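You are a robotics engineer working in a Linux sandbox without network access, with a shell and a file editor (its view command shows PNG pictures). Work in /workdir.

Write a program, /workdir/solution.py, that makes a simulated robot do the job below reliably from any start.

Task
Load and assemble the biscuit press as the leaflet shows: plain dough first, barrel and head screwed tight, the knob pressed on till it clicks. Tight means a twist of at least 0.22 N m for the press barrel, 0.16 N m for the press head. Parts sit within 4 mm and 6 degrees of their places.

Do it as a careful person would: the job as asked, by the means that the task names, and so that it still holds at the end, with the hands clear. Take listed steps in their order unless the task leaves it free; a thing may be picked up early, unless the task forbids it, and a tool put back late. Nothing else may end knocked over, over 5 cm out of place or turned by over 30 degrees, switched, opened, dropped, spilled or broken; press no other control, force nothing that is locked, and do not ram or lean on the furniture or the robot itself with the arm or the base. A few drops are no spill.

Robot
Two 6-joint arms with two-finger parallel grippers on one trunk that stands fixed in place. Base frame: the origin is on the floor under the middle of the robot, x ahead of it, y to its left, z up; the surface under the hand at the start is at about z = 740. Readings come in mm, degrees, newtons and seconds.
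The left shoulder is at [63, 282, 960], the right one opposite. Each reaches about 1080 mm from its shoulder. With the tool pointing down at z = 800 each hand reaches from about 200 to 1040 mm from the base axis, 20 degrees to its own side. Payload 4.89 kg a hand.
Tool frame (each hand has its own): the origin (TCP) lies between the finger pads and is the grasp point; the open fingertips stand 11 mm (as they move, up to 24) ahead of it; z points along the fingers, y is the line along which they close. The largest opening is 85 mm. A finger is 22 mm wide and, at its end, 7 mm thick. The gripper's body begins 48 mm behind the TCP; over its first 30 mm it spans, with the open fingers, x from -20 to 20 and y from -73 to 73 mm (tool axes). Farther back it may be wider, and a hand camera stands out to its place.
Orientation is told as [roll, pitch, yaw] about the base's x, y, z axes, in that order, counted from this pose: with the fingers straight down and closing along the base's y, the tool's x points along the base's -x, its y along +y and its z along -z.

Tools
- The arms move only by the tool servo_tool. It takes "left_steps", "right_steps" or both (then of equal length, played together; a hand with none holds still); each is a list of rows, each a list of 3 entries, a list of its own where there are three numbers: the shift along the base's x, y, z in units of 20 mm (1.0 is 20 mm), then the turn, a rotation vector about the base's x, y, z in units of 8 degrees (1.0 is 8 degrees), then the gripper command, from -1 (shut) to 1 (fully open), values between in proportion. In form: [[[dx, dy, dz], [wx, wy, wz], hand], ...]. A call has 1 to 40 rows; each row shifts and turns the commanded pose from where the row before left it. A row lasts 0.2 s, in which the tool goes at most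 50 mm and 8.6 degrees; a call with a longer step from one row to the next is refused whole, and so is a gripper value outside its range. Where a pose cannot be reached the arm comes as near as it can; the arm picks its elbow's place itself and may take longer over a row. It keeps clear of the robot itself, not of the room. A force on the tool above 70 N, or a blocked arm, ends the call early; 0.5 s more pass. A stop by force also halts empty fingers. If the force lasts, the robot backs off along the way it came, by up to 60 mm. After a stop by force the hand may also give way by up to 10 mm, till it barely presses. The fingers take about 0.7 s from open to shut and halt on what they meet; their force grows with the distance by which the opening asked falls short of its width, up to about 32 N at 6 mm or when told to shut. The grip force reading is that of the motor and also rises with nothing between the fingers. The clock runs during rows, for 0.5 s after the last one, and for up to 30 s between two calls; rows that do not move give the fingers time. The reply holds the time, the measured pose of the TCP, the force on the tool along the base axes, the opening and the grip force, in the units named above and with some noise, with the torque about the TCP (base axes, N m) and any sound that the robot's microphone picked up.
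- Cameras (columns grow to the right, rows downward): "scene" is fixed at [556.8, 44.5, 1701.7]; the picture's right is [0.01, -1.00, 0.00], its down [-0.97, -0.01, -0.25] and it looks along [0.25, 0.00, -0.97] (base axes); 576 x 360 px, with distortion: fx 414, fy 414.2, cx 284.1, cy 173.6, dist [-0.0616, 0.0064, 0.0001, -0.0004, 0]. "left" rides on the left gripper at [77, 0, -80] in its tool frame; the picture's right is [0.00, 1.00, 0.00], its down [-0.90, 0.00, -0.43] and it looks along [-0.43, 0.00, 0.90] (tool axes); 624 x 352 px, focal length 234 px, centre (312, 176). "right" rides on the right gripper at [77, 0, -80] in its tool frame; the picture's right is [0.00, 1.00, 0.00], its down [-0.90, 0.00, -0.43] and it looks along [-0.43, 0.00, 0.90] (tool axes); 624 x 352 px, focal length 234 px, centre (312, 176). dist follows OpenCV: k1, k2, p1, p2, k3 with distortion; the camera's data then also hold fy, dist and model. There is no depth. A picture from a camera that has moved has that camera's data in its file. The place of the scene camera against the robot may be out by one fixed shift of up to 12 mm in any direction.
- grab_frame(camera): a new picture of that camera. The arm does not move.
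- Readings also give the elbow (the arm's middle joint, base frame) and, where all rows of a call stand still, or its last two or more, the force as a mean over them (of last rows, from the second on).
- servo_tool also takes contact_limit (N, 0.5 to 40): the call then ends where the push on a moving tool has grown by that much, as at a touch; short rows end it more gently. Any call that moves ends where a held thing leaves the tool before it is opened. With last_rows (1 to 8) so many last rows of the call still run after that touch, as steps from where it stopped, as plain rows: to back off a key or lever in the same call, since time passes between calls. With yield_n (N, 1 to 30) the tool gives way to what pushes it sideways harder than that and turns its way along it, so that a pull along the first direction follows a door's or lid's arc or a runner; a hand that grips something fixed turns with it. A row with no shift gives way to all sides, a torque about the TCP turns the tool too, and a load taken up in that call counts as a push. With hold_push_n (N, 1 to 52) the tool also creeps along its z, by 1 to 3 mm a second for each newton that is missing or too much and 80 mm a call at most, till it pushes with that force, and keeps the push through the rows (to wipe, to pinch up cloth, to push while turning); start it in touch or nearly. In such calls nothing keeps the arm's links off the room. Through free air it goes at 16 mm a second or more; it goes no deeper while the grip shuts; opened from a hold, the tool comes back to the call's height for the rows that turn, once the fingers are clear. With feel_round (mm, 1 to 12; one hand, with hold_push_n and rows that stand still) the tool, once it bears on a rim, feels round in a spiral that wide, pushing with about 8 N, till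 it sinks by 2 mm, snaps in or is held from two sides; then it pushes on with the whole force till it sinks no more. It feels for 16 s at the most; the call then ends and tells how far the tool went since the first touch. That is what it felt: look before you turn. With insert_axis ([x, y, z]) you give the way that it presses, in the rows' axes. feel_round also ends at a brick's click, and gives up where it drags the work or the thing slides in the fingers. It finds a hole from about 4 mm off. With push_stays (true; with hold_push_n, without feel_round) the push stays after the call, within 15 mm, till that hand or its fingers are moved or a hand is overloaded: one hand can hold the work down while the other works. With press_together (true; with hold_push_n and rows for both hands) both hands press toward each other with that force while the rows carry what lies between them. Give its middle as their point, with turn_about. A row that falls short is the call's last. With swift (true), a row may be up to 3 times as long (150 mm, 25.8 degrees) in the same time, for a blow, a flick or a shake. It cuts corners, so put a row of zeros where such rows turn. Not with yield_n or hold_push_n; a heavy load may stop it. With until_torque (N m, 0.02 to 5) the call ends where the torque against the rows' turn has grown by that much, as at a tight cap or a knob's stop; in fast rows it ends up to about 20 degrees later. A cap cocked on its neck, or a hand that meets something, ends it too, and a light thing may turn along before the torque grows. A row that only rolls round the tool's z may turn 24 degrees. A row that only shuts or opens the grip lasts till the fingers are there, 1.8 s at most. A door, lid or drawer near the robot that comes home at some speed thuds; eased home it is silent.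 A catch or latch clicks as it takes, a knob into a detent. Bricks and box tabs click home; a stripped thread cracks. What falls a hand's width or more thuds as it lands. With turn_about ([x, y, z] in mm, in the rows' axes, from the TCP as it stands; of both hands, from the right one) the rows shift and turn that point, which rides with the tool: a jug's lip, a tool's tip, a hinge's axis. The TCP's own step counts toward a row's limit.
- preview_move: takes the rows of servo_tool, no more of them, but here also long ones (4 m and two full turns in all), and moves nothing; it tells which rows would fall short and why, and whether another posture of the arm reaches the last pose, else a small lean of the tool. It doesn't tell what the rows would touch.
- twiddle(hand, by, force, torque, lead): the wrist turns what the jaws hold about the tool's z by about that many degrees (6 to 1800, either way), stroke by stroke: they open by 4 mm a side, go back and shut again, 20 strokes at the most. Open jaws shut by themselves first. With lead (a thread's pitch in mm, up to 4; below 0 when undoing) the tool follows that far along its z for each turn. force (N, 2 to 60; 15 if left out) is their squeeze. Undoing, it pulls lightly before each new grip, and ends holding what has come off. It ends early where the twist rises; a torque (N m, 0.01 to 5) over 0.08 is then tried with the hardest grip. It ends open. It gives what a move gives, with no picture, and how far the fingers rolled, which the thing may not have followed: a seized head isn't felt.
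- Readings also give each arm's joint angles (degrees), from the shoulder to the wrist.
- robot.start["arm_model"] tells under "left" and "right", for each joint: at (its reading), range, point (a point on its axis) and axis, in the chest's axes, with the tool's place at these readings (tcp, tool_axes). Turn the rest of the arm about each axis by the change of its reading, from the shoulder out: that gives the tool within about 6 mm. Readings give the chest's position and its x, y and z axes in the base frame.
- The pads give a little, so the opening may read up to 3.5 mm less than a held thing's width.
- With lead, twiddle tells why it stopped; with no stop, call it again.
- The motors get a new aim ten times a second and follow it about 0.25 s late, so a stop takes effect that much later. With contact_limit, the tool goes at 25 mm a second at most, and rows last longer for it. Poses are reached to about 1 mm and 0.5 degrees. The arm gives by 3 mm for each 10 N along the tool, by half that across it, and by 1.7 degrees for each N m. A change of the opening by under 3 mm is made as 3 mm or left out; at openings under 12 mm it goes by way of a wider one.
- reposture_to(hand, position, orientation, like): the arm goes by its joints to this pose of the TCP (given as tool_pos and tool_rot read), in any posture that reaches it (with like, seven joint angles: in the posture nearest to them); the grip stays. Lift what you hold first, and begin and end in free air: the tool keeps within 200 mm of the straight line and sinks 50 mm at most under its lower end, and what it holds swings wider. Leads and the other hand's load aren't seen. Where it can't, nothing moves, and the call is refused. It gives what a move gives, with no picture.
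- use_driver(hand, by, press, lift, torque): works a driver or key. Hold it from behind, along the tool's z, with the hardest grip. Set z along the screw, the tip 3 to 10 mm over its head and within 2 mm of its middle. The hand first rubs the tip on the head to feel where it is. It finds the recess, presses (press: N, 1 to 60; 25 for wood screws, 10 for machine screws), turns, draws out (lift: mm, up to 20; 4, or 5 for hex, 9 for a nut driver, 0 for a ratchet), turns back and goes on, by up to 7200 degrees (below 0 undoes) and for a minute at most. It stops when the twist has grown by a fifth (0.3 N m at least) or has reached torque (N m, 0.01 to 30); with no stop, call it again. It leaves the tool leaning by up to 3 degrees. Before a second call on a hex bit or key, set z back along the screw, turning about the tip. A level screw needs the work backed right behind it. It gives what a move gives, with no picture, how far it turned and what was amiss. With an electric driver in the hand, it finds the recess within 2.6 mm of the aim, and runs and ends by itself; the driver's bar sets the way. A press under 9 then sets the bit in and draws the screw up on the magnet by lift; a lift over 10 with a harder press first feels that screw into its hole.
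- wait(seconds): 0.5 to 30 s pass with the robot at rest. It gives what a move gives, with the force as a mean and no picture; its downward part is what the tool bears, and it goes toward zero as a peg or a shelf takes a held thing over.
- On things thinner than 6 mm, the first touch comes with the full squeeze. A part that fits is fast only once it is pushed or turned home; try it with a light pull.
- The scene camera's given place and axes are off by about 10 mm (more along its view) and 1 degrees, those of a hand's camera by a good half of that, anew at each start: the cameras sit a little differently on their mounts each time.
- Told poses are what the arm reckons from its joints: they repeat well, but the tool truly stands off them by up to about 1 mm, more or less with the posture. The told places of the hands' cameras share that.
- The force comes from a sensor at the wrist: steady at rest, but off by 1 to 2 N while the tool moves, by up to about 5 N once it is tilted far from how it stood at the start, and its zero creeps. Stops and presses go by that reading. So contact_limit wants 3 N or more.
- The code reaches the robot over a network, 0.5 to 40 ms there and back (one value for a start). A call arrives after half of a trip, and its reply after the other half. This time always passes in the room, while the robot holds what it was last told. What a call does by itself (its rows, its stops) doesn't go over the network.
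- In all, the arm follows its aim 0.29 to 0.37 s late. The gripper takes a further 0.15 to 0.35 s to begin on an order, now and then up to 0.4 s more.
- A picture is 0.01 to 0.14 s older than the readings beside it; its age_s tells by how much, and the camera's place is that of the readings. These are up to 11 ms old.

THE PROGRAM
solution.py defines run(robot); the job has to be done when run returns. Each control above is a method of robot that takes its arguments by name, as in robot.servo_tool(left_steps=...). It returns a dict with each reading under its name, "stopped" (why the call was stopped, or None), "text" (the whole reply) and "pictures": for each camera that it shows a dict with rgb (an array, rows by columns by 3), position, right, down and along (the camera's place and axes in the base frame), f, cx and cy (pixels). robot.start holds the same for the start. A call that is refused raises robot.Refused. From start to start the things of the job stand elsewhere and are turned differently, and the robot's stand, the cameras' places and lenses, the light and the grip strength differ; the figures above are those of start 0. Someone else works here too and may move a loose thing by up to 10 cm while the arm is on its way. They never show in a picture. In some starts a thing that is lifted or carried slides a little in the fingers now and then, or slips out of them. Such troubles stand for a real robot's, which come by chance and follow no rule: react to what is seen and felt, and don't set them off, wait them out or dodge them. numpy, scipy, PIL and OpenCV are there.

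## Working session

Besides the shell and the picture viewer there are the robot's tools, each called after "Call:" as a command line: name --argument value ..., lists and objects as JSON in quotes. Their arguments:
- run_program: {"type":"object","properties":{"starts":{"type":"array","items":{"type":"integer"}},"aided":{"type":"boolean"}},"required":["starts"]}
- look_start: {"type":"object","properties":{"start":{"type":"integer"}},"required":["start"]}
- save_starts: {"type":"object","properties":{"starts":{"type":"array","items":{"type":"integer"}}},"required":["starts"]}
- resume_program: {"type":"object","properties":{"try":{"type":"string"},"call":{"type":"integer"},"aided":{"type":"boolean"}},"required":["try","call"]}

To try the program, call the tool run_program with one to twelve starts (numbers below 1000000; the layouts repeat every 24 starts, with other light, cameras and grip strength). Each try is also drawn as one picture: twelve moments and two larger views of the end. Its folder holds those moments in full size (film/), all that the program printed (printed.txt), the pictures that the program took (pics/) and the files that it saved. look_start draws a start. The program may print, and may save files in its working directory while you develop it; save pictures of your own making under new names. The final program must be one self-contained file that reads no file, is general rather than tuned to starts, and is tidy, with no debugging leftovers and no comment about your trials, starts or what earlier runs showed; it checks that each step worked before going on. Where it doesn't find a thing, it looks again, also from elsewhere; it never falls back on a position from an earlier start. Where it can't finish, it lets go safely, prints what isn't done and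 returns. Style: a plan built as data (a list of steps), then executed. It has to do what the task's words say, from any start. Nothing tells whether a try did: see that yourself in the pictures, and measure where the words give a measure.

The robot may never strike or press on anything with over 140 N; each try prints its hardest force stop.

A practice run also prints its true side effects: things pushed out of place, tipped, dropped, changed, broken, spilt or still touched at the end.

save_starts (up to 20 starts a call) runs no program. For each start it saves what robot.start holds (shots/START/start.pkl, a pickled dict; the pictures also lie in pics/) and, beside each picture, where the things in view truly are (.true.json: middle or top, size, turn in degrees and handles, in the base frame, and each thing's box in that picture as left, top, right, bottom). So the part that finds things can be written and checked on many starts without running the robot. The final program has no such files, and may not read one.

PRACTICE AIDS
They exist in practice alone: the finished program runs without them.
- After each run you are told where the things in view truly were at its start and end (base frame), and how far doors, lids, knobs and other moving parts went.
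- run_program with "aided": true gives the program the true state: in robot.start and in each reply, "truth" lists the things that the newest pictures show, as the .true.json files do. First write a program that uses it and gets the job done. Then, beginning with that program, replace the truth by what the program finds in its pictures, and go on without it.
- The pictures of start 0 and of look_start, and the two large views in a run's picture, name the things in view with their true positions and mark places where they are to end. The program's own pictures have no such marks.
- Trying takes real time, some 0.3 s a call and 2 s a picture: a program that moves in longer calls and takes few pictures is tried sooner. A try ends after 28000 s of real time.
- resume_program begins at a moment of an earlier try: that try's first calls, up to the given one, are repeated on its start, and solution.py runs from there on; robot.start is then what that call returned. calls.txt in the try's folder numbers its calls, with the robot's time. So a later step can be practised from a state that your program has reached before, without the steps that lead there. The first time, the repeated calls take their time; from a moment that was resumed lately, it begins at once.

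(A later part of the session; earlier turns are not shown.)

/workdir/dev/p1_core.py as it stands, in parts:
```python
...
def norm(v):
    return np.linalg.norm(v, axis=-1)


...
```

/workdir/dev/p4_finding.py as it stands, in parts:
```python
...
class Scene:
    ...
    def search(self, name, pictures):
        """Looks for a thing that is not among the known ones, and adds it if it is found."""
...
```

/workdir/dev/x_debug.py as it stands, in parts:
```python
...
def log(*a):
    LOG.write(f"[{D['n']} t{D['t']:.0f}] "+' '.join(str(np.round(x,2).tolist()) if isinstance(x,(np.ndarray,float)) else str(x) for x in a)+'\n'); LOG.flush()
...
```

Call:
run_program --starts '[0,1,4,5,6,8,9,12,16,19,20,22]' --aided true

```text
start 0: the program ran to its end; ended at 686 s after 443 calls; force stops 0; side effects: press barrel is still touched; picture: runs/047_start0/film.png
truly, at the start (base frame, mm): biscuit press foot middle [757.0, 8.0, 765.0], turned 174.0 degrees; star disc middle [859.0, 270.0, 793.0], turned -92.0 degrees; plain dough log middle [930.0, 83.0, 769.0], turned -39.0 degrees; cocoa dough log middle [675.0, -147.0, 769.0], turned -2.0 degrees; press piston middle [922.0, -167.0, 765.0], turned -106.0 degrees; press rod middle [857.0, 200.0, 813.0], turned -92.0 degrees; press barrel middle [761.0, 142.0, 776.0], turned 52.0 degrees; press head middle [892.0, -44.0, 765.0], turned -43.0 degrees; press knob middle [846.0, -151.0, 764.0], turned -56.0 degrees; beech holder middle [858.0, 240.0, 772.0], turned -92.0 degrees; green prep board middle [813.0, 81.0, 746.0], turned -92.0 degrees
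truly, at the end (base frame, mm): biscuit press foot middle [498.0, 372.0, 965.0], turned -151.0 degrees; plain dough log middle [930.0, 83.0, 769.0], turned -39.0 degrees; cocoa dough log middle [675.0, -147.0, 769.0], turned -2.0 degrees; press piston middle [922.0, -168.0, 765.0], turned -106.0 degrees; press rod middle [869.0, 207.0, 813.0], turned -89.0 degrees; press barrel middle [499.0, 372.0, 1020.0], turned -77.0 degrees; press head middle [892.0, -44.0, 765.0], turned -43.0 degrees; press knob middle [846.0, -151.0, 764.0], turned -56.0 degrees; green prep board middle [813.0, 81.0, 746.0], turned -92.0 degrees
done: stand the foot within reach
done: lay the disc in the foot
screw the barrel on: the barrel is not between the fingers
done: screw the barrel on
tighten the barrel: the steadying hand has not got the press
tep.details)
    ~~~~~~~~~~~^^^^^^^^^^^^^^^^^^^^^^^^^^^^^^^^^
  File "solution.py", line 1593, in tighten
    helper, _, side_rot = steadying_pose(crew, point(), width, sorted(crew.hands, key=lambda hand: -norm(hand.pos - point())), press)
                                               ~~~~~^^
  File "solution.py", line 1592, in <lambda>
    point = lambda: crew.seat(against) + (height + lift) * UP
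                    ~~~~~~~~~^^^^^^^^^
  File "solution.py", line 979, in seat
    return self.scene.things["foot"].pos + PARTS[name].seat * UP
           ~~~~~~~~~~~~~~~~~^^^^^^^^
KeyError: 'foot'

start 1: the program ran to its end; ended at 981 s after 681 calls; force stops 0; side effects: none; picture: runs/047_start1/film.png
truly, at the start (base frame, mm): biscuit press foot middle [890.0, -54.0, 765.0], turned 135.0 degrees; star disc middle [898.0, 172.0, 793.0], turned -91.0 degrees; plain dough log middle [963.0, 157.0, 769.0], turned 99.0 degrees; cocoa dough log middle [764.0, -30.0, 769.0], turned -63.0 degrees; press piston middle [781.0, -251.0, 765.0], turned -105.0 degrees; press rod middle [897.0, 102.0, 813.0], turned -91.0 degrees; press barrel middle [816.0, 53.0, 802.0], turned -91.0 degrees; press head middle [930.0, -313.0, 765.0], turned -80.0 degrees; press knob middle [844.0, -277.0, 764.0], turned -75.0 degrees; beech holder middle [898.0, 142.0, 772.0], turned -91.0 degrees
truly, at the end (base frame, mm): biscuit press foot middle [756.0, -32.0, 765.0], turned 128.0 degrees; press rod middle [756.0, -31.0, 907.0], turned -93.0 degrees; press barrel middle [756.0, -32.0, 820.0], turned 35.0 degrees; press head middle [756.0, -32.0, 874.0], turned 116.0 degrees; press knob middle [756.0, -32.0, 963.0], turned 38.0 degrees; door middle [250.0, 622.0, 999.0], turned to 0.0 degrees (shut 0.0, open 100.0)
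truly, parts that move: door turns from 0 (shut) to 100 (open) degrees: 0 at the start, 0 to 0 on the way, 0 at the end
done: stand the foot within reach
done: lay the disc in the foot
done: screw the barrel on
barrel tightened with 0.37 N m
done: tighten the barrel
done: load the plain dough
done: load the cocoa dough
done: put the piston in
done: screw the head on
head tightened with 0.29 N m
done: tighten the head
done: put the rod in
done: press the knob on

start 4: the program ran to its end; ended at 1329 s after 969 calls; force stops 0; side effects: none; picture: runs/047_start4/film.png
truly, at the start (base frame, mm): biscuit press foot middle [858.0, 40.0, 765.0], turned 114.0 degrees; star disc middle [837.0, 240.0, 793.0], turned -90.0 degrees; plain dough log middle [700.0, 133.0, 769.0], turned -90.0 degrees; cocoa dough log middle [687.0, -245.0, 769.0], turned 135.0 degrees; press piston middle [918.0, -127.0, 765.0], turned 54.0 degrees; press rod middle [837.0, 170.0, 813.0], turned -90.0 degrees; press barrel middle [751.0, 58.0, 776.0], turned -27.0 degrees; press head middle [702.0, -74.0, 765.0], turned 85.0 degrees; press knob middle [763.0, -269.0, 758.0], turned 176.0 degrees; beech holder middle [837.0, 210.0, 772.0], turned -90.0 degrees; green prep board middle [797.0, 50.0, 746.0], turned -90.0 degrees
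truly, at the end (base frame, mm): biscuit press foot middle [773.0, 10.0, 765.0], turned 105.0 degrees; press rod middle [773.0, 10.0, 907.0], turned -104.0 degrees; press barrel middle [773.0, 10.0, 820.0], turned -103.0 degrees; press head middle [773.0, 10.0, 874.0], turned -84.0 degrees; press knob middle [775.0, 11.0, 963.0], turned -16.0 degrees
truly, parts that move: door turns from 0 (shut) to 100 (open) degrees: 0 at the start, 0 to 0 on the way, 0 at the end
done: stand the foot within reach
done: lay the disc in the foot
screw the barrel on: this end of the barrel meets no thread
done: screw the barrel on
barrel tightened with 0.35 N m
done: tighten the barrel
done: load the plain dough
done: load the cocoa dough
done: put the piston in
done: screw the head on
head tightened with 0.30 N m
done: tighten the head
done: put the rod in
press the knob on: the knob is not between the fingers
done: press the knob on

start 5: the program ran to its end; ended at 1913 s after 1340 calls; force stops 0; side effects: none; picture: runs/047_start5/film.png
truly, at the start (base frame, mm): biscuit press foot middle [804.0, -121.0, 765.0], turned 120.0 degrees; star disc middle [865.0, 157.0, 793.0], turned -92.0 degrees; plain dough log middle [741.0, 183.0, 769.0], turned 105.0 degrees; cocoa dough log middle [927.0, -281.0, 769.0], turned 159.0 degrees; press piston middle [926.0, -175.0, 765.0], turned 51.0 degrees; press rod middle [862.0, 87.0, 813.0], turned -92.0 degrees; press barrel middle [774.0, 17.0, 776.0], turned -2.0 degrees; press head middle [695.0, -212.0, 765.0], turned 178.0 degrees; press knob middle [857.0, -264.0, 764.0], turned 146.0 degrees; door lever middle [489.0, 622.0, 1021.0], turned to -0.0 degrees (shut 0.0, open 40.0)
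truly, at the end (base frame, mm): biscuit press foot middle [720.0, -91.0, 765.0], turned 117.0 degrees; press rod middle [720.0, -91.0, 907.0], turned -93.0 degrees; press barrel middle [720.0, -91.0, 820.0], turned 80.0 degrees; press head middle [720.0, -91.0, 874.0], turned -3.0 degrees; press knob middle [720.0, -91.0, 963.0], turned -104.0 degrees
truly, parts that move: door lever turns from 0 (shut) to 40 (open) degrees: -0 at the start, -0 to -0 on the way, -0 at the end; door turns from 0 (shut) to 100 (open) degrees: 0 at the start, 0 to 0 on the way, 0 at the end
done: stand the foot within reach
lay the disc in the foot: the disc does not lie flat
done: lay the disc in the foot
screw the barrel on: this end of the barrel meets no thread
screw the barrel on: the barrel is not between the fingers
done: screw the barrel on
barrel tightened with 0.37 N m
done: tighten the barrel
load the plain dough: the plain is not between the fingers
load the plain dough: the plain is not between the fingers
done: load the plain dough
done: load the cocoa dough
done: put the piston in
done: screw the head on
head tightened with 0.29 N m
done: tighten the head
done: put the rod in
press the knob on: the knob is not between the fingers
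done: press the knob on

start 6: the program ran to its end; ended at 1495 s after 1047 calls; force stops 0; side effects: none; picture: runs/047_start6/film.png
truly, at the start (base frame, mm): biscuit press foot middle [873.0, 53.0, 765.0], turned -109.0 degrees; star disc middle [845.0, 235.0, 793.0], turned -90.0 degrees; plain dough log middle [849.0, 334.0, 769.0], turned -84.0 degrees; cocoa dough log middle [686.0, -16.0, 769.0], turned -53.0 degrees; press piston middle [722.0, -105.0, 765.0], turned 106.0 degrees; press rod middle [845.0, 165.0, 813.0], turned -90.0 degrees; press barrel middle [777.0, -5.0, 777.0], turned 17.0 degrees; press head middle [673.0, 152.0, 765.0], turned 124.0 degrees; press knob middle [868.0, -241.0, 764.0], turned 149.0 degrees; beech holder middle [845.0, 205.0, 772.0], turned -90.0 degrees; green prep board middle [805.0, 45.0, 746.0], turned -90.0 degrees; door lever middle [489.0, 672.0, 1021.0], turned to -0.0 degrees (shut 0.0, open 40.0)
truly, at the end (base frame, mm): biscuit press foot middle [782.0, 4.0, 765.0], turned -109.0 degrees; press rod middle [782.0, 5.0, 907.0], turned -91.0 degrees; press barrel middle [782.0, 4.0, 820.0], turned -65.0 degrees; press head middle [782.0, 4.0, 874.0], turned -86.0 degrees; press knob middle [782.0, 5.0, 963.0], turned -96.0 degrees; door lever middle [489.0, 672.0, 1021.0], turned to -0.0 degrees (shut 0.0, open 40.0)
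truly, parts that move: door lever turns from 0 (shut) to 40 (open) degrees: -0 at the start, -0 to -0 on the way, -0 at the end; door turns from 0 (shut) to 100 (open) degrees: 0 at the start, 0 to 0 on the way, 0 at the end
done: stand the foot within reach
done: lay the disc in the foot
screw the barrel on: this end of the barrel meets no thread
done: screw the barrel on
barrel tightened with 0.41 N m
done: tighten the barrel
done: load the plain dough
done: load the cocoa dough
done: put the piston in
done: screw the head on
tighten the head: the right hand met something on its way
tighten the head: the right hand met something on its way
head tightened with 0.26 N m
done: tighten the head
done: put the rod in
done: press the knob on

start 8: the program ran to its end; ended at 968 s after 648 calls; force stops 0; side effects: none; picture: runs/047_start8/film.png
truly, at the start (base frame, mm): biscuit press foot middle [857.0, 36.0, 765.0], turned -93.0 degrees; star disc middle [908.0, 264.0, 793.0], turned -93.0 degrees; plain dough log middle [772.0, 338.0, 769.0], turned 166.0 degrees; cocoa dough log middle [816.0, -140.0, 769.0], turned -23.0 degrees; press piston middle [738.0, -198.0, 765.0], turned 46.0 degrees; press rod middle [905.0, 194.0, 813.0], turned -93.0 degrees; press barrel middle [820.0, 131.0, 776.0], turned 97.0 degrees; press head middle [763.0, 30.0, 765.0], turned -99.0 degrees; press knob middle [913.0, -174.0, 764.0], turned 29.0 degrees; beech holder middle [907.0, 234.0, 772.0], turned -93.0 degrees; green prep board middle [859.0, 76.0, 746.0], turned -93.0 degrees
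truly, at the end (base frame, mm): biscuit press foot middle [768.0, 4.0, 765.0], turned -94.0 degrees; plain dough log middle [772.0, 338.0, 769.0], turned 166.0 degrees; cocoa dough log middle [816.0, -140.0, 769.0], turned -23.0 degrees; press piston middle [738.0, -198.0, 765.0], turned 46.0 degrees; press rod middle [905.0, 194.0, 813.0], turned -93.0 degrees; press barrel middle [768.0, 4.0, 820.0], turned -3.0 degrees; press head middle [767.0, 233.0, 765.0], turned -99.0 degrees; press knob middle [913.0, -174.0, 764.0], turned 29.0 degrees; door lever middle [539.0, 672.0, 1021.0], turned to -0.0 degrees (shut 0.0, open 40.0); door middle [250.0, 672.0, 999.0], turned to -0.0 degrees (shut 0.0, open 100.0)
truly, parts that move: door turns from 0 (shut) to 100 (open) degrees: 0 at the start, 0 to 0 on the way, -0 at the end; door lever turns from 0 (shut) to 40 (open) degrees: -0 at the start, -0 to -0 on the way, -0 at the end
done: stand the foot within reach
done: lay the disc in the foot
done: screw the barrel on
barrel tightened with 0.38 N m
done: tighten the barrel
load the plain dough: the left hand met something on its way
load the plain dough: the left hand met something on its way
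load the plain dough: the left hand met something on its way
load the plain dough: the left hand met something on its way
load the plain dough: the left hand met something on its way
NOT DONE: load the plain dough
NOT DONE: load the cocoa dough
NOT DONE: put the piston in
NOT DONE: screw the head on
NOT DONE: tighten the head
NOT DONE: put the rod in
NOT DONE: press the knob on

start 9: the program ran to its end; ended at 1200 s after 871 calls; force stops 0; side effects: none; picture: runs/047_start9/film.png
truly, at the start (base frame, mm): biscuit press foot middle [870.0, -45.0, 765.0], turned -69.0 degrees; star disc middle [834.0, 228.0, 793.0], turned -89.0 degrees; plain dough log middle [679.0, 136.0, 769.0], turned -9.0 degrees; cocoa dough log middle [695.0, 41.0, 769.0], turned -171.0 degrees; press piston middle [709.0, -95.0, 765.0], turned 4.0 degrees; press rod middle [835.0, 158.0, 813.0], turned -89.0 degrees; press barrel middle [756.0, 107.0, 802.0], turned -89.0 degrees; press head middle [935.0, 150.0, 765.0], turned -135.0 degrees; press knob middle [826.0, -318.0, 752.0], turned -152.0 degrees; beech holder middle [835.0, 198.0, 772.0], turned -89.0 degrees; green prep board middle [797.0, 38.0, 746.0], turned -89.0 degrees
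truly, at the end (base frame, mm): biscuit press foot middle [776.0, -4.0, 765.0], turned -122.0 degrees; press rod middle [776.0, -4.0, 907.0], turned -88.0 degrees; press barrel middle [776.0, -4.0, 820.0], turned -3.0 degrees; press head middle [776.0, -4.0, 874.0], turned -24.0 degrees; press knob middle [776.0, -4.0, 963.0], turned -172.0 degrees
truly, parts that move: door turns from 0 (shut) to 100 (open) degrees: 0 at the start, 0 to 0 on the way, 0 at the end
done: stand the foot within reach
done: lay the disc in the foot
done: screw the barrel on
barrel tightened with 0.38 N m
done: tighten the barrel
done: load the plain dough
done: load the cocoa dough
done: put the piston in
done: screw the head on
head tightened with 0.28 N m
done: tighten the head
done: put the rod in
done: press the knob on

start 12: the program ran to its end; ended at 1440 s after 884 calls; force stops 0; side effects: press disc on the floor; picture: runs/047_start12/film.png
truly, at the start (base frame, mm): biscuit press foot middle [853.0, 38.0, 765.0], turned -92.0 degrees; star disc middle [901.0, 267.0, 793.0], turned -92.0 degrees; plain dough log middle [970.0, 71.0, 769.0], turned -71.0 degrees; cocoa dough log middle [772.0, -76.0, 769.0], turned -132.0 degrees; press piston middle [729.0, -156.0, 765.0], turned -141.0 degrees; press rod middle [898.0, 197.0, 813.0], turned -92.0 degrees; press barrel middle [817.0, 150.0, 802.0], turned -92.0 degrees; press head middle [727.0, 61.0, 765.0], turned -88.0 degrees; press knob middle [908.0, -244.0, 752.0], turned -98.0 degrees
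truly, at the end (base frame, mm): biscuit press foot middle [766.0, 33.0, 765.0], turned -93.0 degrees; star disc middle [574.0, 655.0, 1.0], turned -172.0 degrees; plain dough log middle [970.0, 71.0, 769.0], turned -71.0 degrees; cocoa dough log middle [772.0, -76.0, 769.0], turned -132.0 degrees; press piston middle [729.0, -156.0, 765.0], turned -141.0 degrees; press rod middle [898.0, 197.0, 813.0], turned -92.0 degrees; press barrel middle [817.0, 150.0, 802.0], turned -92.0 degrees; press head middle [736.0, 221.0, 765.0], turned -87.0 degrees; press knob middle [908.0, -244.0, 752.0], turned -98.0 degrees; door lever middle [539.0, 722.0, 1021.0], turned to -0.0 degrees (shut 0.0, open 40.0); door middle [250.0, 722.0, 999.0], turned to -0.0 degrees (shut 0.0, open 100.0)
truly, parts that move: door turns from 0 (shut) to 100 (open) degrees: 0 at the start, 0 to 0 on the way, -0 at the end; door lever turns from 0 (shut) to 40 (open) degrees: -0 at the start, -0 to -0 on the way, -0 at the end
stand the foot within reach: the head is not between the fingers
stand the foot within reach: the foot is not between the fingers
stand the foot within reach: the foot is not between the fingers
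done: stand the foot within reach
lay the disc in the foot: the disc is not between the fingers
lay the disc in the foot: the disc is no longer where it was seen
lay the disc in the foot: the disc is no longer where it was seen
lay the disc in the foot: the disc is no longer where it was seen
lay the disc in the foot: the disc is no longer where it was seen
NOT DONE: lay the disc in the foot
NOT DONE: screw the barrel on
NOT DONE: tighten the barrel
NOT DONE: load the plain dough
NOT DONE: load the cocoa dough
NOT DONE: put the piston in
NOT DONE: screw the head on
NOT DONE: tighten the head
NOT DONE: put the rod in
NOT DONE: press the knob on

start 16: the program ran to its end; ended at 1481 s after 955 calls; force stops 0; side effects: press cocoa broken; picture: runs/047_start16/film.png
truly, at the start (base frame, mm): biscuit press foot middle [833.0, 12.0, 765.0], turned 94.0 degrees; star disc middle [832.0, 237.0, 793.0], turned -90.0 degrees; plain dough log middle [681.0, -32.0, 769.0], turned 32.0 degrees; cocoa dough log middle [885.0, -299.0, 759.0], turned -160.0 degrees; press piston middle [757.0, -266.0, 760.0], turned -120.0 degrees; press rod middle [832.0, 167.0, 813.0], turned -90.0 degrees; press barrel middle [752.0, 117.0, 802.0], turned -90.0 degrees; press head middle [915.0, 110.0, 765.0], turned 12.0 degrees; press knob middle [858.0, -199.0, 764.0], turned -145.0 degrees; beech holder middle [832.0, 207.0, 772.0], turned -90.0 degrees; green prep board middle [791.0, 47.0, 746.0], turned -90.0 degrees
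truly, at the end (base frame, mm): biscuit press foot middle [776.0, -6.0, 765.0], turned 80.0 degrees; cocoa dough log middle [885.0, -275.0, 759.0], turned -168.0 degrees; press piston middle [757.0, -266.0, 760.0], turned -120.0 degrees; press rod middle [832.0, 167.0, 813.0], turned -90.0 degrees; press barrel middle [776.0, -6.0, 820.0], turned 36.0 degrees; press head middle [915.0, 110.0, 765.0], turned 12.0 degrees; press knob middle [858.0, -200.0, 764.0], turned -145.0 degrees
truly, parts that move: door lever turns from 0 (shut) to 40 (open) degrees: -0 at the start, -0 to -0 on the way, -0 at the end
done: stand the foot within reach
done: lay the disc in the foot
done: screw the barrel on
barrel tightened with 0.42 N m
done: tighten the barrel
done: load the plain dough
load the cocoa dough: the jaws do not come to rest
load the cocoa dough: the cocoa is not between the fingers
load the cocoa dough: the cocoa is no longer where it was seen
load the cocoa dough: the cocoa is not between the fingers
load the cocoa dough: the cocoa is no longer where it was seen
NOT DONE: load the cocoa dough
NOT DONE: put the piston in
NOT DONE: screw the head on
NOT DONE: tighten the head
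NOT DONE: put the rod in
NOT DONE: press the knob on

start 19: the program ran to its end; ended at 1220 s after 808 calls; force stops 0; side effects: none; picture: runs/047_start19/film.png
truly, at the start (base frame, mm): biscuit press foot middle [904.0, -91.0, 765.0], turned -89.0 degrees; star disc middle [895.0, 185.0, 793.0], turned -90.0 degrees; plain dough log middle [782.0, 191.0, 769.0], turned 99.0 degrees; cocoa dough log middle [968.0, 75.0, 769.0], turned -58.0 degrees; press piston middle [751.0, -317.0, 760.0], turned -109.0 degrees; press rod middle [895.0, 115.0, 813.0], turned -90.0 degrees; press barrel middle [815.0, 65.0, 802.0], turned -90.0 degrees; press head middle [722.0, -90.0, 765.0], turned -1.0 degrees; press knob middle [918.0, -232.0, 764.0], turned 5.0 degrees; beech holder middle [895.0, 155.0, 772.0], turned -90.0 degrees; green prep board middle [855.0, -5.0, 746.0], turned -90.0 degrees
truly, at the end (base frame, mm): biscuit press foot middle [757.0, 1.0, 765.0], turned -112.0 degrees; press piston middle [751.0, -318.0, 760.0], turned -109.0 degrees; press rod middle [895.0, 115.0, 813.0], turned -90.0 degrees; press barrel middle [757.0, 1.0, 820.0], turned 27.0 degrees; press head middle [722.0, -90.0, 765.0], turned -1.0 degrees; press knob middle [918.0, -232.0, 764.0], turned 5.0 degrees; door lever middle [539.0, 622.0, 1021.0], turned to -0.0 degrees (shut 0.0, open 40.0); door middle [250.0, 622.0, 999.0], turned to 0.0 degrees (shut 0.0, open 100.0)
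truly, parts that move: door turns from 0 (shut) to 100 (open) degrees: 0 at the start, 0 to 0 on the way, 0 at the end; door lever turns from 0 (shut) to 40 (open) degrees: -0 at the start, -0 to -0 on the way, -0 at the end
done: stand the foot within reach
done: lay the disc in the foot
done: screw the barrel on
barrel tightened with 0.43 N m
done: tighten the barrel
done: load the plain dough
done: load the cocoa dough
put the piston in: the piston is not in sight
put the piston in: the piston is not in sight
put the piston in: the piston is not in sight
put the piston in: the piston is not in sight
put the piston in: the piston is not in sight
NOT DONE: put the piston in
NOT DONE: screw the head on
NOT DONE: tighten the head
NOT DONE: put the rod in
NOT DONE: press the knob on

start 20: the program ran to its end; ended at 1951 s after 957 calls; force stops 0; side effects: none; picture: runs/047_start20/film.png
truly, at the start (base frame, mm): biscuit press foot middle [817.0, -41.0, 765.0], turned -4.0 degrees; star disc middle [887.0, 207.0, 793.0], turned -89.0 degrees; plain dough log middle [810.0, 251.0, 769.0], turned -127.0 degrees; cocoa dough log middle [737.0, -300.0, 764.0], turned -55.0 degrees; press piston middle [977.0, -111.0, 765.0], turned -82.0 degrees; press rod middle [888.0, 137.0, 813.0], turned -89.0 degrees; press barrel middle [851.0, 67.0, 776.0], turned 78.0 degrees; press head middle [729.0, 69.0, 765.0], turned -46.0 degrees; press knob middle [862.0, -311.0, 758.0], turned -5.0 degrees; beech holder middle [888.0, 177.0, 772.0], turned -89.0 degrees; green prep board middle [850.0, 17.0, 746.0], turned -89.0 degrees
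truly, at the end (base frame, mm): biscuit press foot middle [817.0, -41.0, 765.0], turned -4.0 degrees; star disc middle [887.0, 207.0, 793.0], turned -89.0 degrees; plain dough log middle [810.0, 251.0, 769.0], turned -127.0 degrees; cocoa dough log middle [737.0, -300.0, 764.0], turned -55.0 degrees; press piston middle [977.0, -111.0, 765.0], turned -82.0 degrees; press rod middle [888.0, 137.0, 813.0], turned -89.0 degrees; press barrel middle [851.0, 67.0, 776.0], turned 78.0 degrees; press head middle [729.0, 69.0, 765.0], turned -46.0 degrees; press knob middle [862.0, -311.0, 758.0], turned -5.0 degrees; door lever middle [539.0, 622.0, 1021.0], turned to -0.0 degrees (shut 0.0, open 40.0); door middle [250.0, 622.0, 999.0], turned to 0.0 degrees (shut 0.0, open 100.0)
truly, parts that move: door turns from 0 (shut) to 100 (open) degrees: 0 at the start, 0 to 0 on the way, 0 at the end; door lever turns from 0 (shut) to 40 (open) degrees: -0 at the start, -0 to -0 on the way, -0 at the end
stand the foot within reach: the foot is not in sight
stand the foot within reach: the foot is not in sight
stand the foot within reach: the foot is not in sight
stand the foot within reach: the foot is not in sight
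stand the foot within reach: the foot is not in sight
NOT DONE: stand the foot within reach
NOT DONE: lay the disc in the foot
NOT DONE: screw the barrel on
NOT DONE: tighten the barrel
NOT DONE: load the plain dough
NOT DONE: load the cocoa dough
NOT DONE: put the piston in
NOT DONE: screw the head on
NOT DONE: tighten the head
NOT DONE: put the rod in
NOT DONE: press the knob on

start 22: the program ran to its end; ended at 1231 s after 817 calls; force stops 0; side effects: none; picture: runs/047_start22/film.png
truly, at the start (base frame, mm): biscuit press foot middle [814.0, 87.0, 765.0], turned -90.0 degrees; star disc middle [855.0, 317.0, 793.0], turned -90.0 degrees; plain dough log middle [957.0, 292.0, 769.0], turned -93.0 degrees; cocoa dough log middle [940.0, 110.0, 769.0], turned 139.0 degrees; press piston middle [736.0, -67.0, 765.0], turned -150.0 degrees; press rod middle [855.0, 247.0, 813.0], turned -90.0 degrees; press barrel middle [775.0, 197.0, 802.0], turned -90.0 degrees; press head middle [693.0, 16.0, 765.0], turned -116.0 degrees; press knob middle [823.0, -192.0, 752.0], turned 69.0 degrees; beech holder middle [855.0, 287.0, 772.0], turned -90.0 degrees; door lever middle [489.0, 772.0, 1021.0], turned to -0.0 degrees (shut 0.0, open 40.0)
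truly, at the end (base frame, mm): biscuit press foot middle [787.0, 2.0, 765.0], turned -114.0 degrees; press piston middle [787.0, 2.0, 853.0], turned -150.0 degrees; press rod middle [855.0, 247.0, 813.0], turned -90.0 degrees; press barrel middle [787.0, 2.0, 820.0], turned 27.0 degrees; press head middle [693.0, 16.0, 765.0], turned -116.0 degrees; press knob middle [823.0, -192.0, 752.0], turned 69.0 degrees; door lever middle [489.0, 772.0, 1021.0], turned to -0.0 degrees (shut 0.0, open 40.0)
truly, parts that move: door lever turns from 0 (shut) to 40 (open) degrees: -0 at the start, -0 to -0 on the way, -0 at the end; door turns from 0 (shut) to 100 (open) degrees: 0 at the start, 0 to 0 on the way, 0 at the end
done: stand the foot within reach
done: lay the disc in the foot
done: screw the barrel on
barrel tightened with 0.41 N m
done: tighten the barrel
done: load the plain dough
done: load the cocoa dough
put the piston in: the piston stands -3 mm off its place
put the piston in: the piston is not in sight
put the piston in: the piston is not in sight
put the piston in: the piston is not in sight
put the piston in: the piston is not in sight
NOT DONE: put the piston in
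NOT DONE: screw the head on
NOT DONE: tighten the head
NOT DONE: put the rod in
NOT DONE: press the knob on
```

```bash
cd /workdir; cat > dev/lg.sh <<'EOF'
#!/bin/bash
# lg.sh RUN from to : filtered log between call numbers
awk -v a=${2:-0} -v b=${3:-99999} '{n=substr($1,2)+0} n>=a && n<=b' /workdir/runs/$1/log.txt | grep -v "${4:-contact_limit\|hold_push\| {\} }" | cut -c1-${W:-210}
EOF
chmod +x dev/lg.sh; dev/lg.sh 047_start0 130 | head -50
```

```text
[139 t196]   truth moved press barrel [761.0, 142.0, 776.0] [774.0, 160.0, 777.0] 90
[139 t196]   load disc pic 31 seen-exp [0.02, 0.07, 0.14] [-0.1, -0.18, -0.0] true-exp [0.46, 0.18, -1.0] 1 col 0.73
[142 t199]   load disc pic 32 seen-exp [-0.36, 0.18, 0.66] [-0.09, -0.44, -0.0] true-exp [0.36, -0.0, -0.5] 1 col 0.75
[142 t199] picked w 47.7 in hand [0.09, -0.0, 18.8] [0.0, 0.0, -1.0]
[147 t206]   load disc pic 33 seen-exp [-0.14, 0.12, 0.45] [-0.1, -0.6, -0.0] true-exp [0.01, 0.34, -1.0] 1 col 0.72
[147 t206]   press pic 33 l [756.92, 7.85] shift [-0.22, 0.04] err [-0.1, -0.2, 0.5] tilt 0.0/0
[162 t228] touch disc 0.77
[162 t228] == end lay the disc in the foot True cpu 2s
[167 t236]   truth moved star disc [757.0, 8.0, 811.0] [758.0, 8.0, 769.0] 0
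[170 t241] search barrel [34] 2 [775.0, 159.0, 777.0] err [0.7, -0.5, -0.5] tilt 90.2/90 m=0.97 0.6s
[170 t241] pick barrel left [781.56, 154.13, 788.02] yaw -38 slant 30 lean 60.0 open 64.8 cost 70.04
[181 t257]   load barrel pic 37 seen-exp [-0.24, -0.15, -1.27] [0.04, -0.79, -0.06] true-exp [-0.13, 0.08, 0.53] 90 col 0.97
[184 t260]   load barrel pic 38 seen-exp [-0.29, -0.13, -0.95] [0.04, -0.89, -0.07] true-exp [-0.31, 0.7, -0.36] 90 col 0.99
[184 t260] picked w 48.5 in hand [45.25, 0.0, 39.46] [-0.87, -0.0, -0.5]
[188 t265]   load barrel pic 39 seen-exp [-2.09, 0.01, 0.13] [0.03, 0.98, -0.05] true-exp [-0.54, 0.15, -0.23] 0 col 0.79
[196 t276] set down barrel [728.24, 164.53, 753.4] 0.21
[201 t284]   truth moved press barrel [729.0, 165.0, 842.0] [728.0, 165.0, 802.0] 0
[204 t289] search barrel [40] 2 [729.0, 164.0, 802.0] err [0.6, -0.7, -0.0] tilt 0.0/0 m=0.90 0.5s
[204 t289] pick barrel left [728.55, 164.34, 845.3] yaw 0 slant 0 lean 0.0 open 64.8 cost 1.33
[222 t309]   load barrel pic 43 seen-exp [-0.68, -0.22, 1.04] [-0.09, 0.6, -0.0] true-exp [-0.22, 0.34, -0.01] 0 col 0.9
[225 t311] !! TROUBLE <run_path>.Trouble: the barrel is not between the fingers
[229 t316] survey
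[280 t400] search barrel [55] 2 [729.0, 164.0, 802.0] err [-0.1, -0.5, -0.0] tilt 0.0/0 m=0.88 0.5s
[280 t400] pick barrel left [728.89, 163.54, 845.3] yaw 0 slant 0 lean 0.0 open 64.8 cost 1.31
[291 t413]   load barrel pic 58 seen-exp [-1.32, -0.17, 1.67] [0.1, 0.5, 0.0] true-exp [-0.58, 0.38, -0.01] 0 col 0.88
[294 t416]   load barrel pic 59 seen-exp [-1.19, -0.14, 1.59] [0.09, 0.57, 0.0] true-exp [-0.69, 0.39, 0.08] 0 col 0.91
[294 t416] picked w 48.8 in hand [-0.13, -0.0, 93.41] [0.0, 0.0, -1.0]
[298 t420]   load barrel pic 60 seen-exp [-0.58, -0.1, 1.24] [-0.02, 0.9, -0.0] true-exp [-0.19, 0.85, 0.39] 0 col 0.95
[298 t420]   press pic 60 l [757.15, 7.73] shift [-0.81, -0.6] err [0.2, -0.3, 0.5] tilt 0.0/0
[328 t492] == end screw the barrel on True cpu 14s
[328 t492] steady right [761.84, -0.91, 829.33] 115 75 [5.0, 68.0, 45.0, 61.0, 25.0, 36.0]
[332 t496]   truth moved press barrel [758.0, 9.0, 859.0] [758.0, 7.0, 820.0] 0
[332 t496]   press pic 61 l [757.48, 6.89] shift [-0.72, -0.01] err [-0.5, -0.1, 0.5] tilt 0.0/0
[338 t507] steady right [761.12, -0.92, 829.33] 115 75 [5.0, 67.0, 46.0, 61.0, 25.0, 36.0]
[352 t540] !! TROUBLE <run_path>.Trouble: the steadying hand has not got the press
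[356 t545] survey
[363 t560]   truth moved biscuit press foot [758.0, 7.0, 765.0] [499.0, 371.0, 966.0] 0
[363 t560]   truth moved star disc [758.0, 7.0, 769.0] [500.0, 371.0, 969.0] 0
[363 t560]   truth moved press barrel [758.0, 7.0, 820.0] [500.0, 372.0, 1021.0] 0
[384 t591]   truth moved biscuit press foot [500.0, 371.0, 965.0] [722.0, 232.0, 988.0] 12
[384 t591]   truth moved star disc [501.0, 371.0, 969.0] [722.0, 231.0, 992.0] 12
[384 t591]   truth moved press barrel [500.0, 372.0, 1020.0] [711.0, 232.0, 1042.0] 12
[388 t596]   truth moved biscuit press foot [722.0, 232.0, 988.0] [773.0, 168.0, 925.0] 0
[388 t596]   truth moved star disc [722.0, 231.0, 992.0] [773.0, 169.0, 929.0] 0
[388 t596]   truth moved press barrel [711.0, 232.0, 1042.0] [773.0, 168.0, 980.0] 0
[396 t608]   truth moved biscuit press foot [772.0, 169.0, 926.0] [772.0, 168.0, 846.0] 0
[396 t608]   truth moved star disc [772.0, 168.0, 929.0] [771.0, 168.0, 850.0] 0
[396 t608]   truth moved press barrel [773.0, 168.0, 981.0] [772.0, 168.0, 901.0] 0
[400 t615]   truth moved biscuit press foot [772.0, 168.0, 846.0] [751.0, 361.0, 868.0] 11
[400 t615]   truth moved star disc [771.0, 168.0, 850.0] [751.0, 361.0, 871.0] 11
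```

```bash
cd /workdir && dev/lg.sh 047_start0 333 356 xxxx; grep -h "left the tool\|heard\|\[.*'.*'\]$" runs/047_start0/log.txt | cut -c1-200 | head; python - <<'EOF'
from PIL import Image
im=Image.open('/workdir/runs/047_start0/film.png'); print(im.size)
EOF
```

```text
[333 t500]     l 15 [-0.92, 0.69, -59.48] {'contact_limit': 5} [756.7, 6.1, 863.1] F [-0.5, -0.2, 0.5] T 0.02 w 65.1 0.2  []
[337 t506]     l 7 [0.0, 0.0, 50.0] {} [757.8, 6.6, 912.9] F [-0.8, -0.4, 0.2] T 0.0 w 37.7 0.0 in row 7 (left hand): the held thing left the tool; the commanded p []
[338 t507] steady right [761.12, -0.92, 829.33] 115 75 [5.0, 67.0, 46.0, 61.0, 25.0, 36.0]
[343 t520]     r 12 [-19.18, 39.38, -11.27] {'contact_limit': 5} [760.9, -0.4, 830.5] F [-1.3, 1.3, 0.9] T -0.02 w 85.1 0.1  []
[350 t532]     l 18 [0.0, 0.0, -54.0] {'contact_limit': 4} [757.9, 6.8, 859.2] F [-0.7, -0.6, 1.1] T 0.03 w 0.0 19.6  []
[352 t540] !! TROUBLE <run_path>.Trouble: the steadying hand has not got the press
[356 t545] survey
[224 t311]     l 1 [0.0, 0.0, 0.0] {} [727.6, 163.6, 916.4] F [-0.7, -0.1, -0.3] T -0.02 w 30.3 2.0 in row 1 (left hand): the held thing left the tool; the commanded p []
[337 t506]     l 7 [0.0, 0.0, 50.0] {} [757.8, 6.6, 912.9] F [-0.8, -0.4, 0.2] T 0.0 w 37.7 0.0 in row 7 (left hand): the held thing left the tool; the commanded p []
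(1280, 1000)
```

```bash
cd /workdir && W=190 dev/lg.sh 047_start12 0 99999 'contact_limit.*\[\]$\| load \|press pic' | grep -v "^\[[0-9]* t[0-9]*\] survey" | head -70
```

```text
[53 t90] search foot [10] 2 [852.0, 38.0, 765.0] err [-1.3, 0.1, 0.5] tilt 0.0/0 m=0.97 0.6s
[61 t102] search head [12] 2 [726.0, 61.0, 765.0] err [-1.5, -0.4, -0.0] tilt 0.0/0 m=0.90 0.6s
[61 t102] pick head left [725.51, 60.63, 774.1] yaw 0 slant 0 lean 0.0 open 75.6 cost 1.35
[72 t119]     l 6 [0.0, 0.0, 70.0] {} [725.9, 60.3, 823.7] F [-0.2, -0.1, -0.3] T -0.02 w 26.0 1.8 in row 5 (left hand): the held thing left the tool; the commanded p []
[72 t119] !! TROUBLE <run_path>.Trouble: the head is not between the fingers
[129 t212] search foot [26] 2 [852.0, 38.0, 765.0] err [-1.4, 0.2, 0.5] tilt 0.0/0 m=0.97 0.5s
[137 t224] search head [28] 2 [725.0, 62.0, 765.0] err [-1.0, -0.4, -0.0] tilt 0.0/0 m=0.85 0.5s
[137 t224] pick head left [725.01, 61.63, 774.1] yaw 0 slant 0 lean 0.0 open 75.6 cost 1.35
[151 t242] picked w 60.0 in hand [-0.28, 0.0, 22.42] [0.0, -0.0, -1.0]
[163 t257] set down head [734.5, 220.58, 752.18] 0.2
[168 t265]   truth moved press head [736.0, 222.0, 805.0] [736.0, 221.0, 765.0] 0
[172 t272] search foot [34] 2 [852.0, 38.0, 765.0] err [-1.2, 0.3, 0.5] tilt 0.0/0 m=1.02 0.6s
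[172 t272] pick foot left [851.8, 38.28, 788.4] yaw 0 slant 0 lean 0.0 open 80.4 cost 1.44
[184 t287]     l 6 [0.0, 0.0, 70.0] {} [852.2, 38.0, 858.9] F [0.2, 0.1, -0.4] T 0.0 w 53.6 0.1 in row 6 (left hand): the held thing left the tool; the commanded p []
[184 t287] !! TROUBLE <run_path>.Trouble: the foot is not between the fingers
[242 t380] search foot [48] 2 [852.0, 38.0, 765.0] err [-0.8, 0.0, 0.5] tilt 0.0/0 m=1.01 0.6s
[242 t380] pick foot left [852.24, 38.0, 788.4] yaw 0 slant 0 lean 0.0 open 80.4 cost 1.42
[262 t402] picked w 64.0 in hand [0.04, 0.0, 36.92] [0.0, -0.0, -1.0]
[263 t404]     l 5 [-99.56, -9.39, 0.0] {} [752.6, 28.1, 858.5] F [0.7, -0.1, -0.1] T 0.0 w 23.9 1.6 in row 5 (left hand): the held thing left the tool; the commanded p []
[263 t404] !! TROUBLE <run_path>.Trouble: the foot is not between the fingers
[273 t417]   truth moved biscuit press foot [853.0, 39.0, 835.0] [766.0, 33.0, 765.0] 0
[319 t495] search foot [63] 2 [764.0, 33.0, 765.0] err [-1.5, 0.0, 0.5] tilt 0.0/0 m=0.89 0.6s
[376 t563] == end stand the foot within reach True cpu 56s [4.82, 1.98, -0.05, -0.19, 0.07, -0.37] [-4.93, -3.71, 3.05, -0.18, 0.51, -0.48]
[386 t583] search disc [79] 2 [900.0, 267.0, 793.0] err [-1.3, -0.2, -0.0] tilt 0.0/0 m=1.01 0.3s
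[386 t583] pick disc left [899.72, 266.77, 811.23] yaw 30 slant 0 lean 0.0 open 65.2 cost 1.65
[400 t600] picked w 48.1 in hand [-0.57, 0.19, 20.2] [0.01, -0.0, -1.0]
[402 t604]     l 11 [-135.0, -234.17, -0.1] {} [765.5, 33.2, 911.8] F [0.8, 0.0, 0.3] T 0.0 w 32.5 1.3 in row 11 (left hand): the held thing left the tool; the commanded  []
[402 t604] !! TROUBLE <run_path>.Trouble: the disc is not between the fingers
[403 t605]     r 4 [0.0, 0.0, 25.0] {} [499.6, -371.7, 1084.1] F [0.4, -0.7, -0.9] T -0.01 w 85.1 0.1  ['heard: thud, thud']
[412 t616]   truth moved star disc [901.0, 267.0, 863.0] [574.0, 655.0, 1.0] 0
[448 t672] search disc [84] 10 [732.0, -161.0, 753.0] err [157.8, -815.9, 752.0] tilt 0.0/0 m=0.38 4.8s
[448 t672] search piston [84] 10 MISSING 5.7s
[468 t714] search piston [84] 15 MISSING 8.4s
[493 t756] search piston [84] 21 MISSING 10.5s
[501 t779] search disc [105] 2 MISSING 1.1s
[541 t836] search disc [107] 10 [733.0, -156.0, 753.0] err [159.3, -811.5, 752.0] tilt 0.0/0 m=0.39 4.8s
[541 t836] search piston [107] 10 MISSING 5.8s
[568 t898] search disc [122] 2 [794.0, 382.0, 753.0] err [220.1, -273.2, 752.0] tilt 0.0/0 m=0.56 0.9s
[568 t898] pick disc left [794.1, 381.78, 773.74] yaw 0 slant 0 lean 0.0 open 65.2 cost 10.22
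[574 t910] !! TROUBLE <run_path>.Trouble: the disc is no longer where it was seen
[622 t975] search disc [125] 10 [728.0, -160.0, 753.0] err [154.3, -815.0, 752.0] tilt 0.0/0 m=0.41 4.6s
[622 t975] search piston [125] 10 MISSING 5.5s
[644 t1019] search piston [125] 15 MISSING 7.7s
[669 t1058] search piston [125] 21 MISSING 12.1s
[677 t1082] search disc [146] 2 [914.0, 186.0, 793.0] err [340.1, -468.9, 792.0] tilt 0.0/0 m=0.38 1.6s
[677 t1082] pick disc left [911.95, 184.8, 811.05] yaw 30 slant 8 lean 8.0 open 65.2 cost 44.92
[684 t1096] !! TROUBLE <run_path>.Trouble: the disc is no longer where it was seen
[732 t1162] search disc [149] 10 [732.0, -161.0, 753.0] err [157.8, -815.9, 752.0] tilt 0.0/0 m=0.38 5.0s
[732 t1162] search piston [149] 10 MISSING 6.1s
[752 t1206] search piston [149] 15 MISSING 7.5s
[778 t1245] search piston [149] 21 MISSING 10.1s
[786 t1267] search disc [170] 2 [913.0, 195.0, 793.0] err [338.7, -460.4, 792.0] tilt 0.0/0 m=0.39 1.2s
[786 t1267] pick disc left [912.69, 194.59, 811.23] yaw 15 slant 0 lean 0.0 open 65.2 cost 31.56
[793 t1281] !! TROUBLE <run_path>.Trouble: the disc is no longer where it was seen
[841 t1350] search disc [173] 10 [734.0, -155.0, 753.0] err [159.5, -810.3, 752.0] tilt 0.0/0 m=0.39 3.9s
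[841 t1350] search piston [173] 10 MISSING 5.3s
[870 t1414] search disc [188] 2 [864.0, 397.0, 753.0] err [290.1, -257.9, 752.0] tilt 0.0/0 m=0.49 1.4s
[870 t1414] pick disc left [864.08, 397.09, 771.24] yaw 90 slant 0 lean 0.0 open 65.2 cost 11.11
[876 t1428] !! TROUBLE <run_path>.Trouble: the disc is no longer where it was seen
[880 t1434] == end lay the disc in the foot False cpu 180s
```

```bash
cd /workdir && for d in runs/047_start*; do echo "$d picks $(grep -c ' pick ' $d/log.txt): $(grep -o 'the [a-z]* is not between' $d/log.txt | awk '{printf $2" "}')"; done; python - <<'EOF'
import re,glob,ast
import numpy as np
for f in sorted(glob.glob('/workdir/runs/047_*/log.txt')):
    for l in open(f):
        m=re.search(r'load (\w+) pic (\d+) seen-exp (\[.*?\]) (\[.*?\]) true-exp (\[.*?\]|None) (\S+) col (\S+)',l)
        if m:
            t=ast.literal_eval(m[5]); s=ast.literal_eval(m[3]); r=ast.literal_eval(m[4])
            if t is None or np.linalg.norm(t)>2.2 or float(m[7])<0.5: print(f[18:-8],l.split(']')[0][1:],m[1],m[2],np.round(s,1),np.round(r),'true',t and np.round(t,1),m[6],m[7])
EOF
```

```text
runs/047_start0 picks 4: barrel 
runs/047_start1 picks 10: 
runs/047_start12 picks 9: head foot foot disc 
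runs/047_start16 picks 9: cocoa cocoa 
runs/047_start19 picks 5: 
runs/047_start20 picks 0: 
runs/047_start22 picks 6: 
runs/047_start4 picks 14: knob 
runs/047_start5 picks 18: barrel plain plain knob 
runs/047_start6 picks 13: 
runs/047_start8 picks 6: 
runs/047_start9 picks 14: 
start1 445 t629 piston 68 [-0.7  0.   3.6] [ 0. -1. -0.] true [0.4 0.8 3. ] 0 0.82
start16 843 t1304 cocoa 163 [-3.1 -0.   4.8] [-0. -2. -0.] true [-1.1 -0.4  2.7] 93 0.73
start4 81 t123 barrel 17 [-2.1  0.2  1.2] [-0.  1.  0.] true [-0.7 -0.3  3. ] 180 0.6
start4 408 t535 barrel 75 [ 2.3 -0.  -3.1] [-0.  0. -0.] true [ 1.3  0.1 -0.4] 90 0.4
start4 412 t540 barrel 76 [-1.7  0.1  3.2] [ 0. -0.  0.] true [-1.1  0.1  2.6] 1 0.58
start5 1179 t1684 rod 174 [-0.4  0.   0.7] [ 0. -0. -0.] true [ 1.1 -0.3  0.2] 1 0.47
start8 316 t419 barrel 58 [-1.4  0.   1.4] [0. 0. 0.] true [-0.4 -0.3  0.4] 90 0.44
start9 710 t993 knob 92 [ 0.6 -0.1 -1.6] [0. 0. 0.] true [ 2.3  0.5 -1.8] 90 0.93
start9 713 t996 knob 93 [ 0.7 -0.3 -1.6] [0. 1. 0.] true [ 2.7  0.7 -1.8] 90 0.87
start9 718 t1002 knob 94 [-0.5 -0.2  1.1] [0. 0. 0.] true [ 2.4  0.7 -1.4] 159 0.84
```

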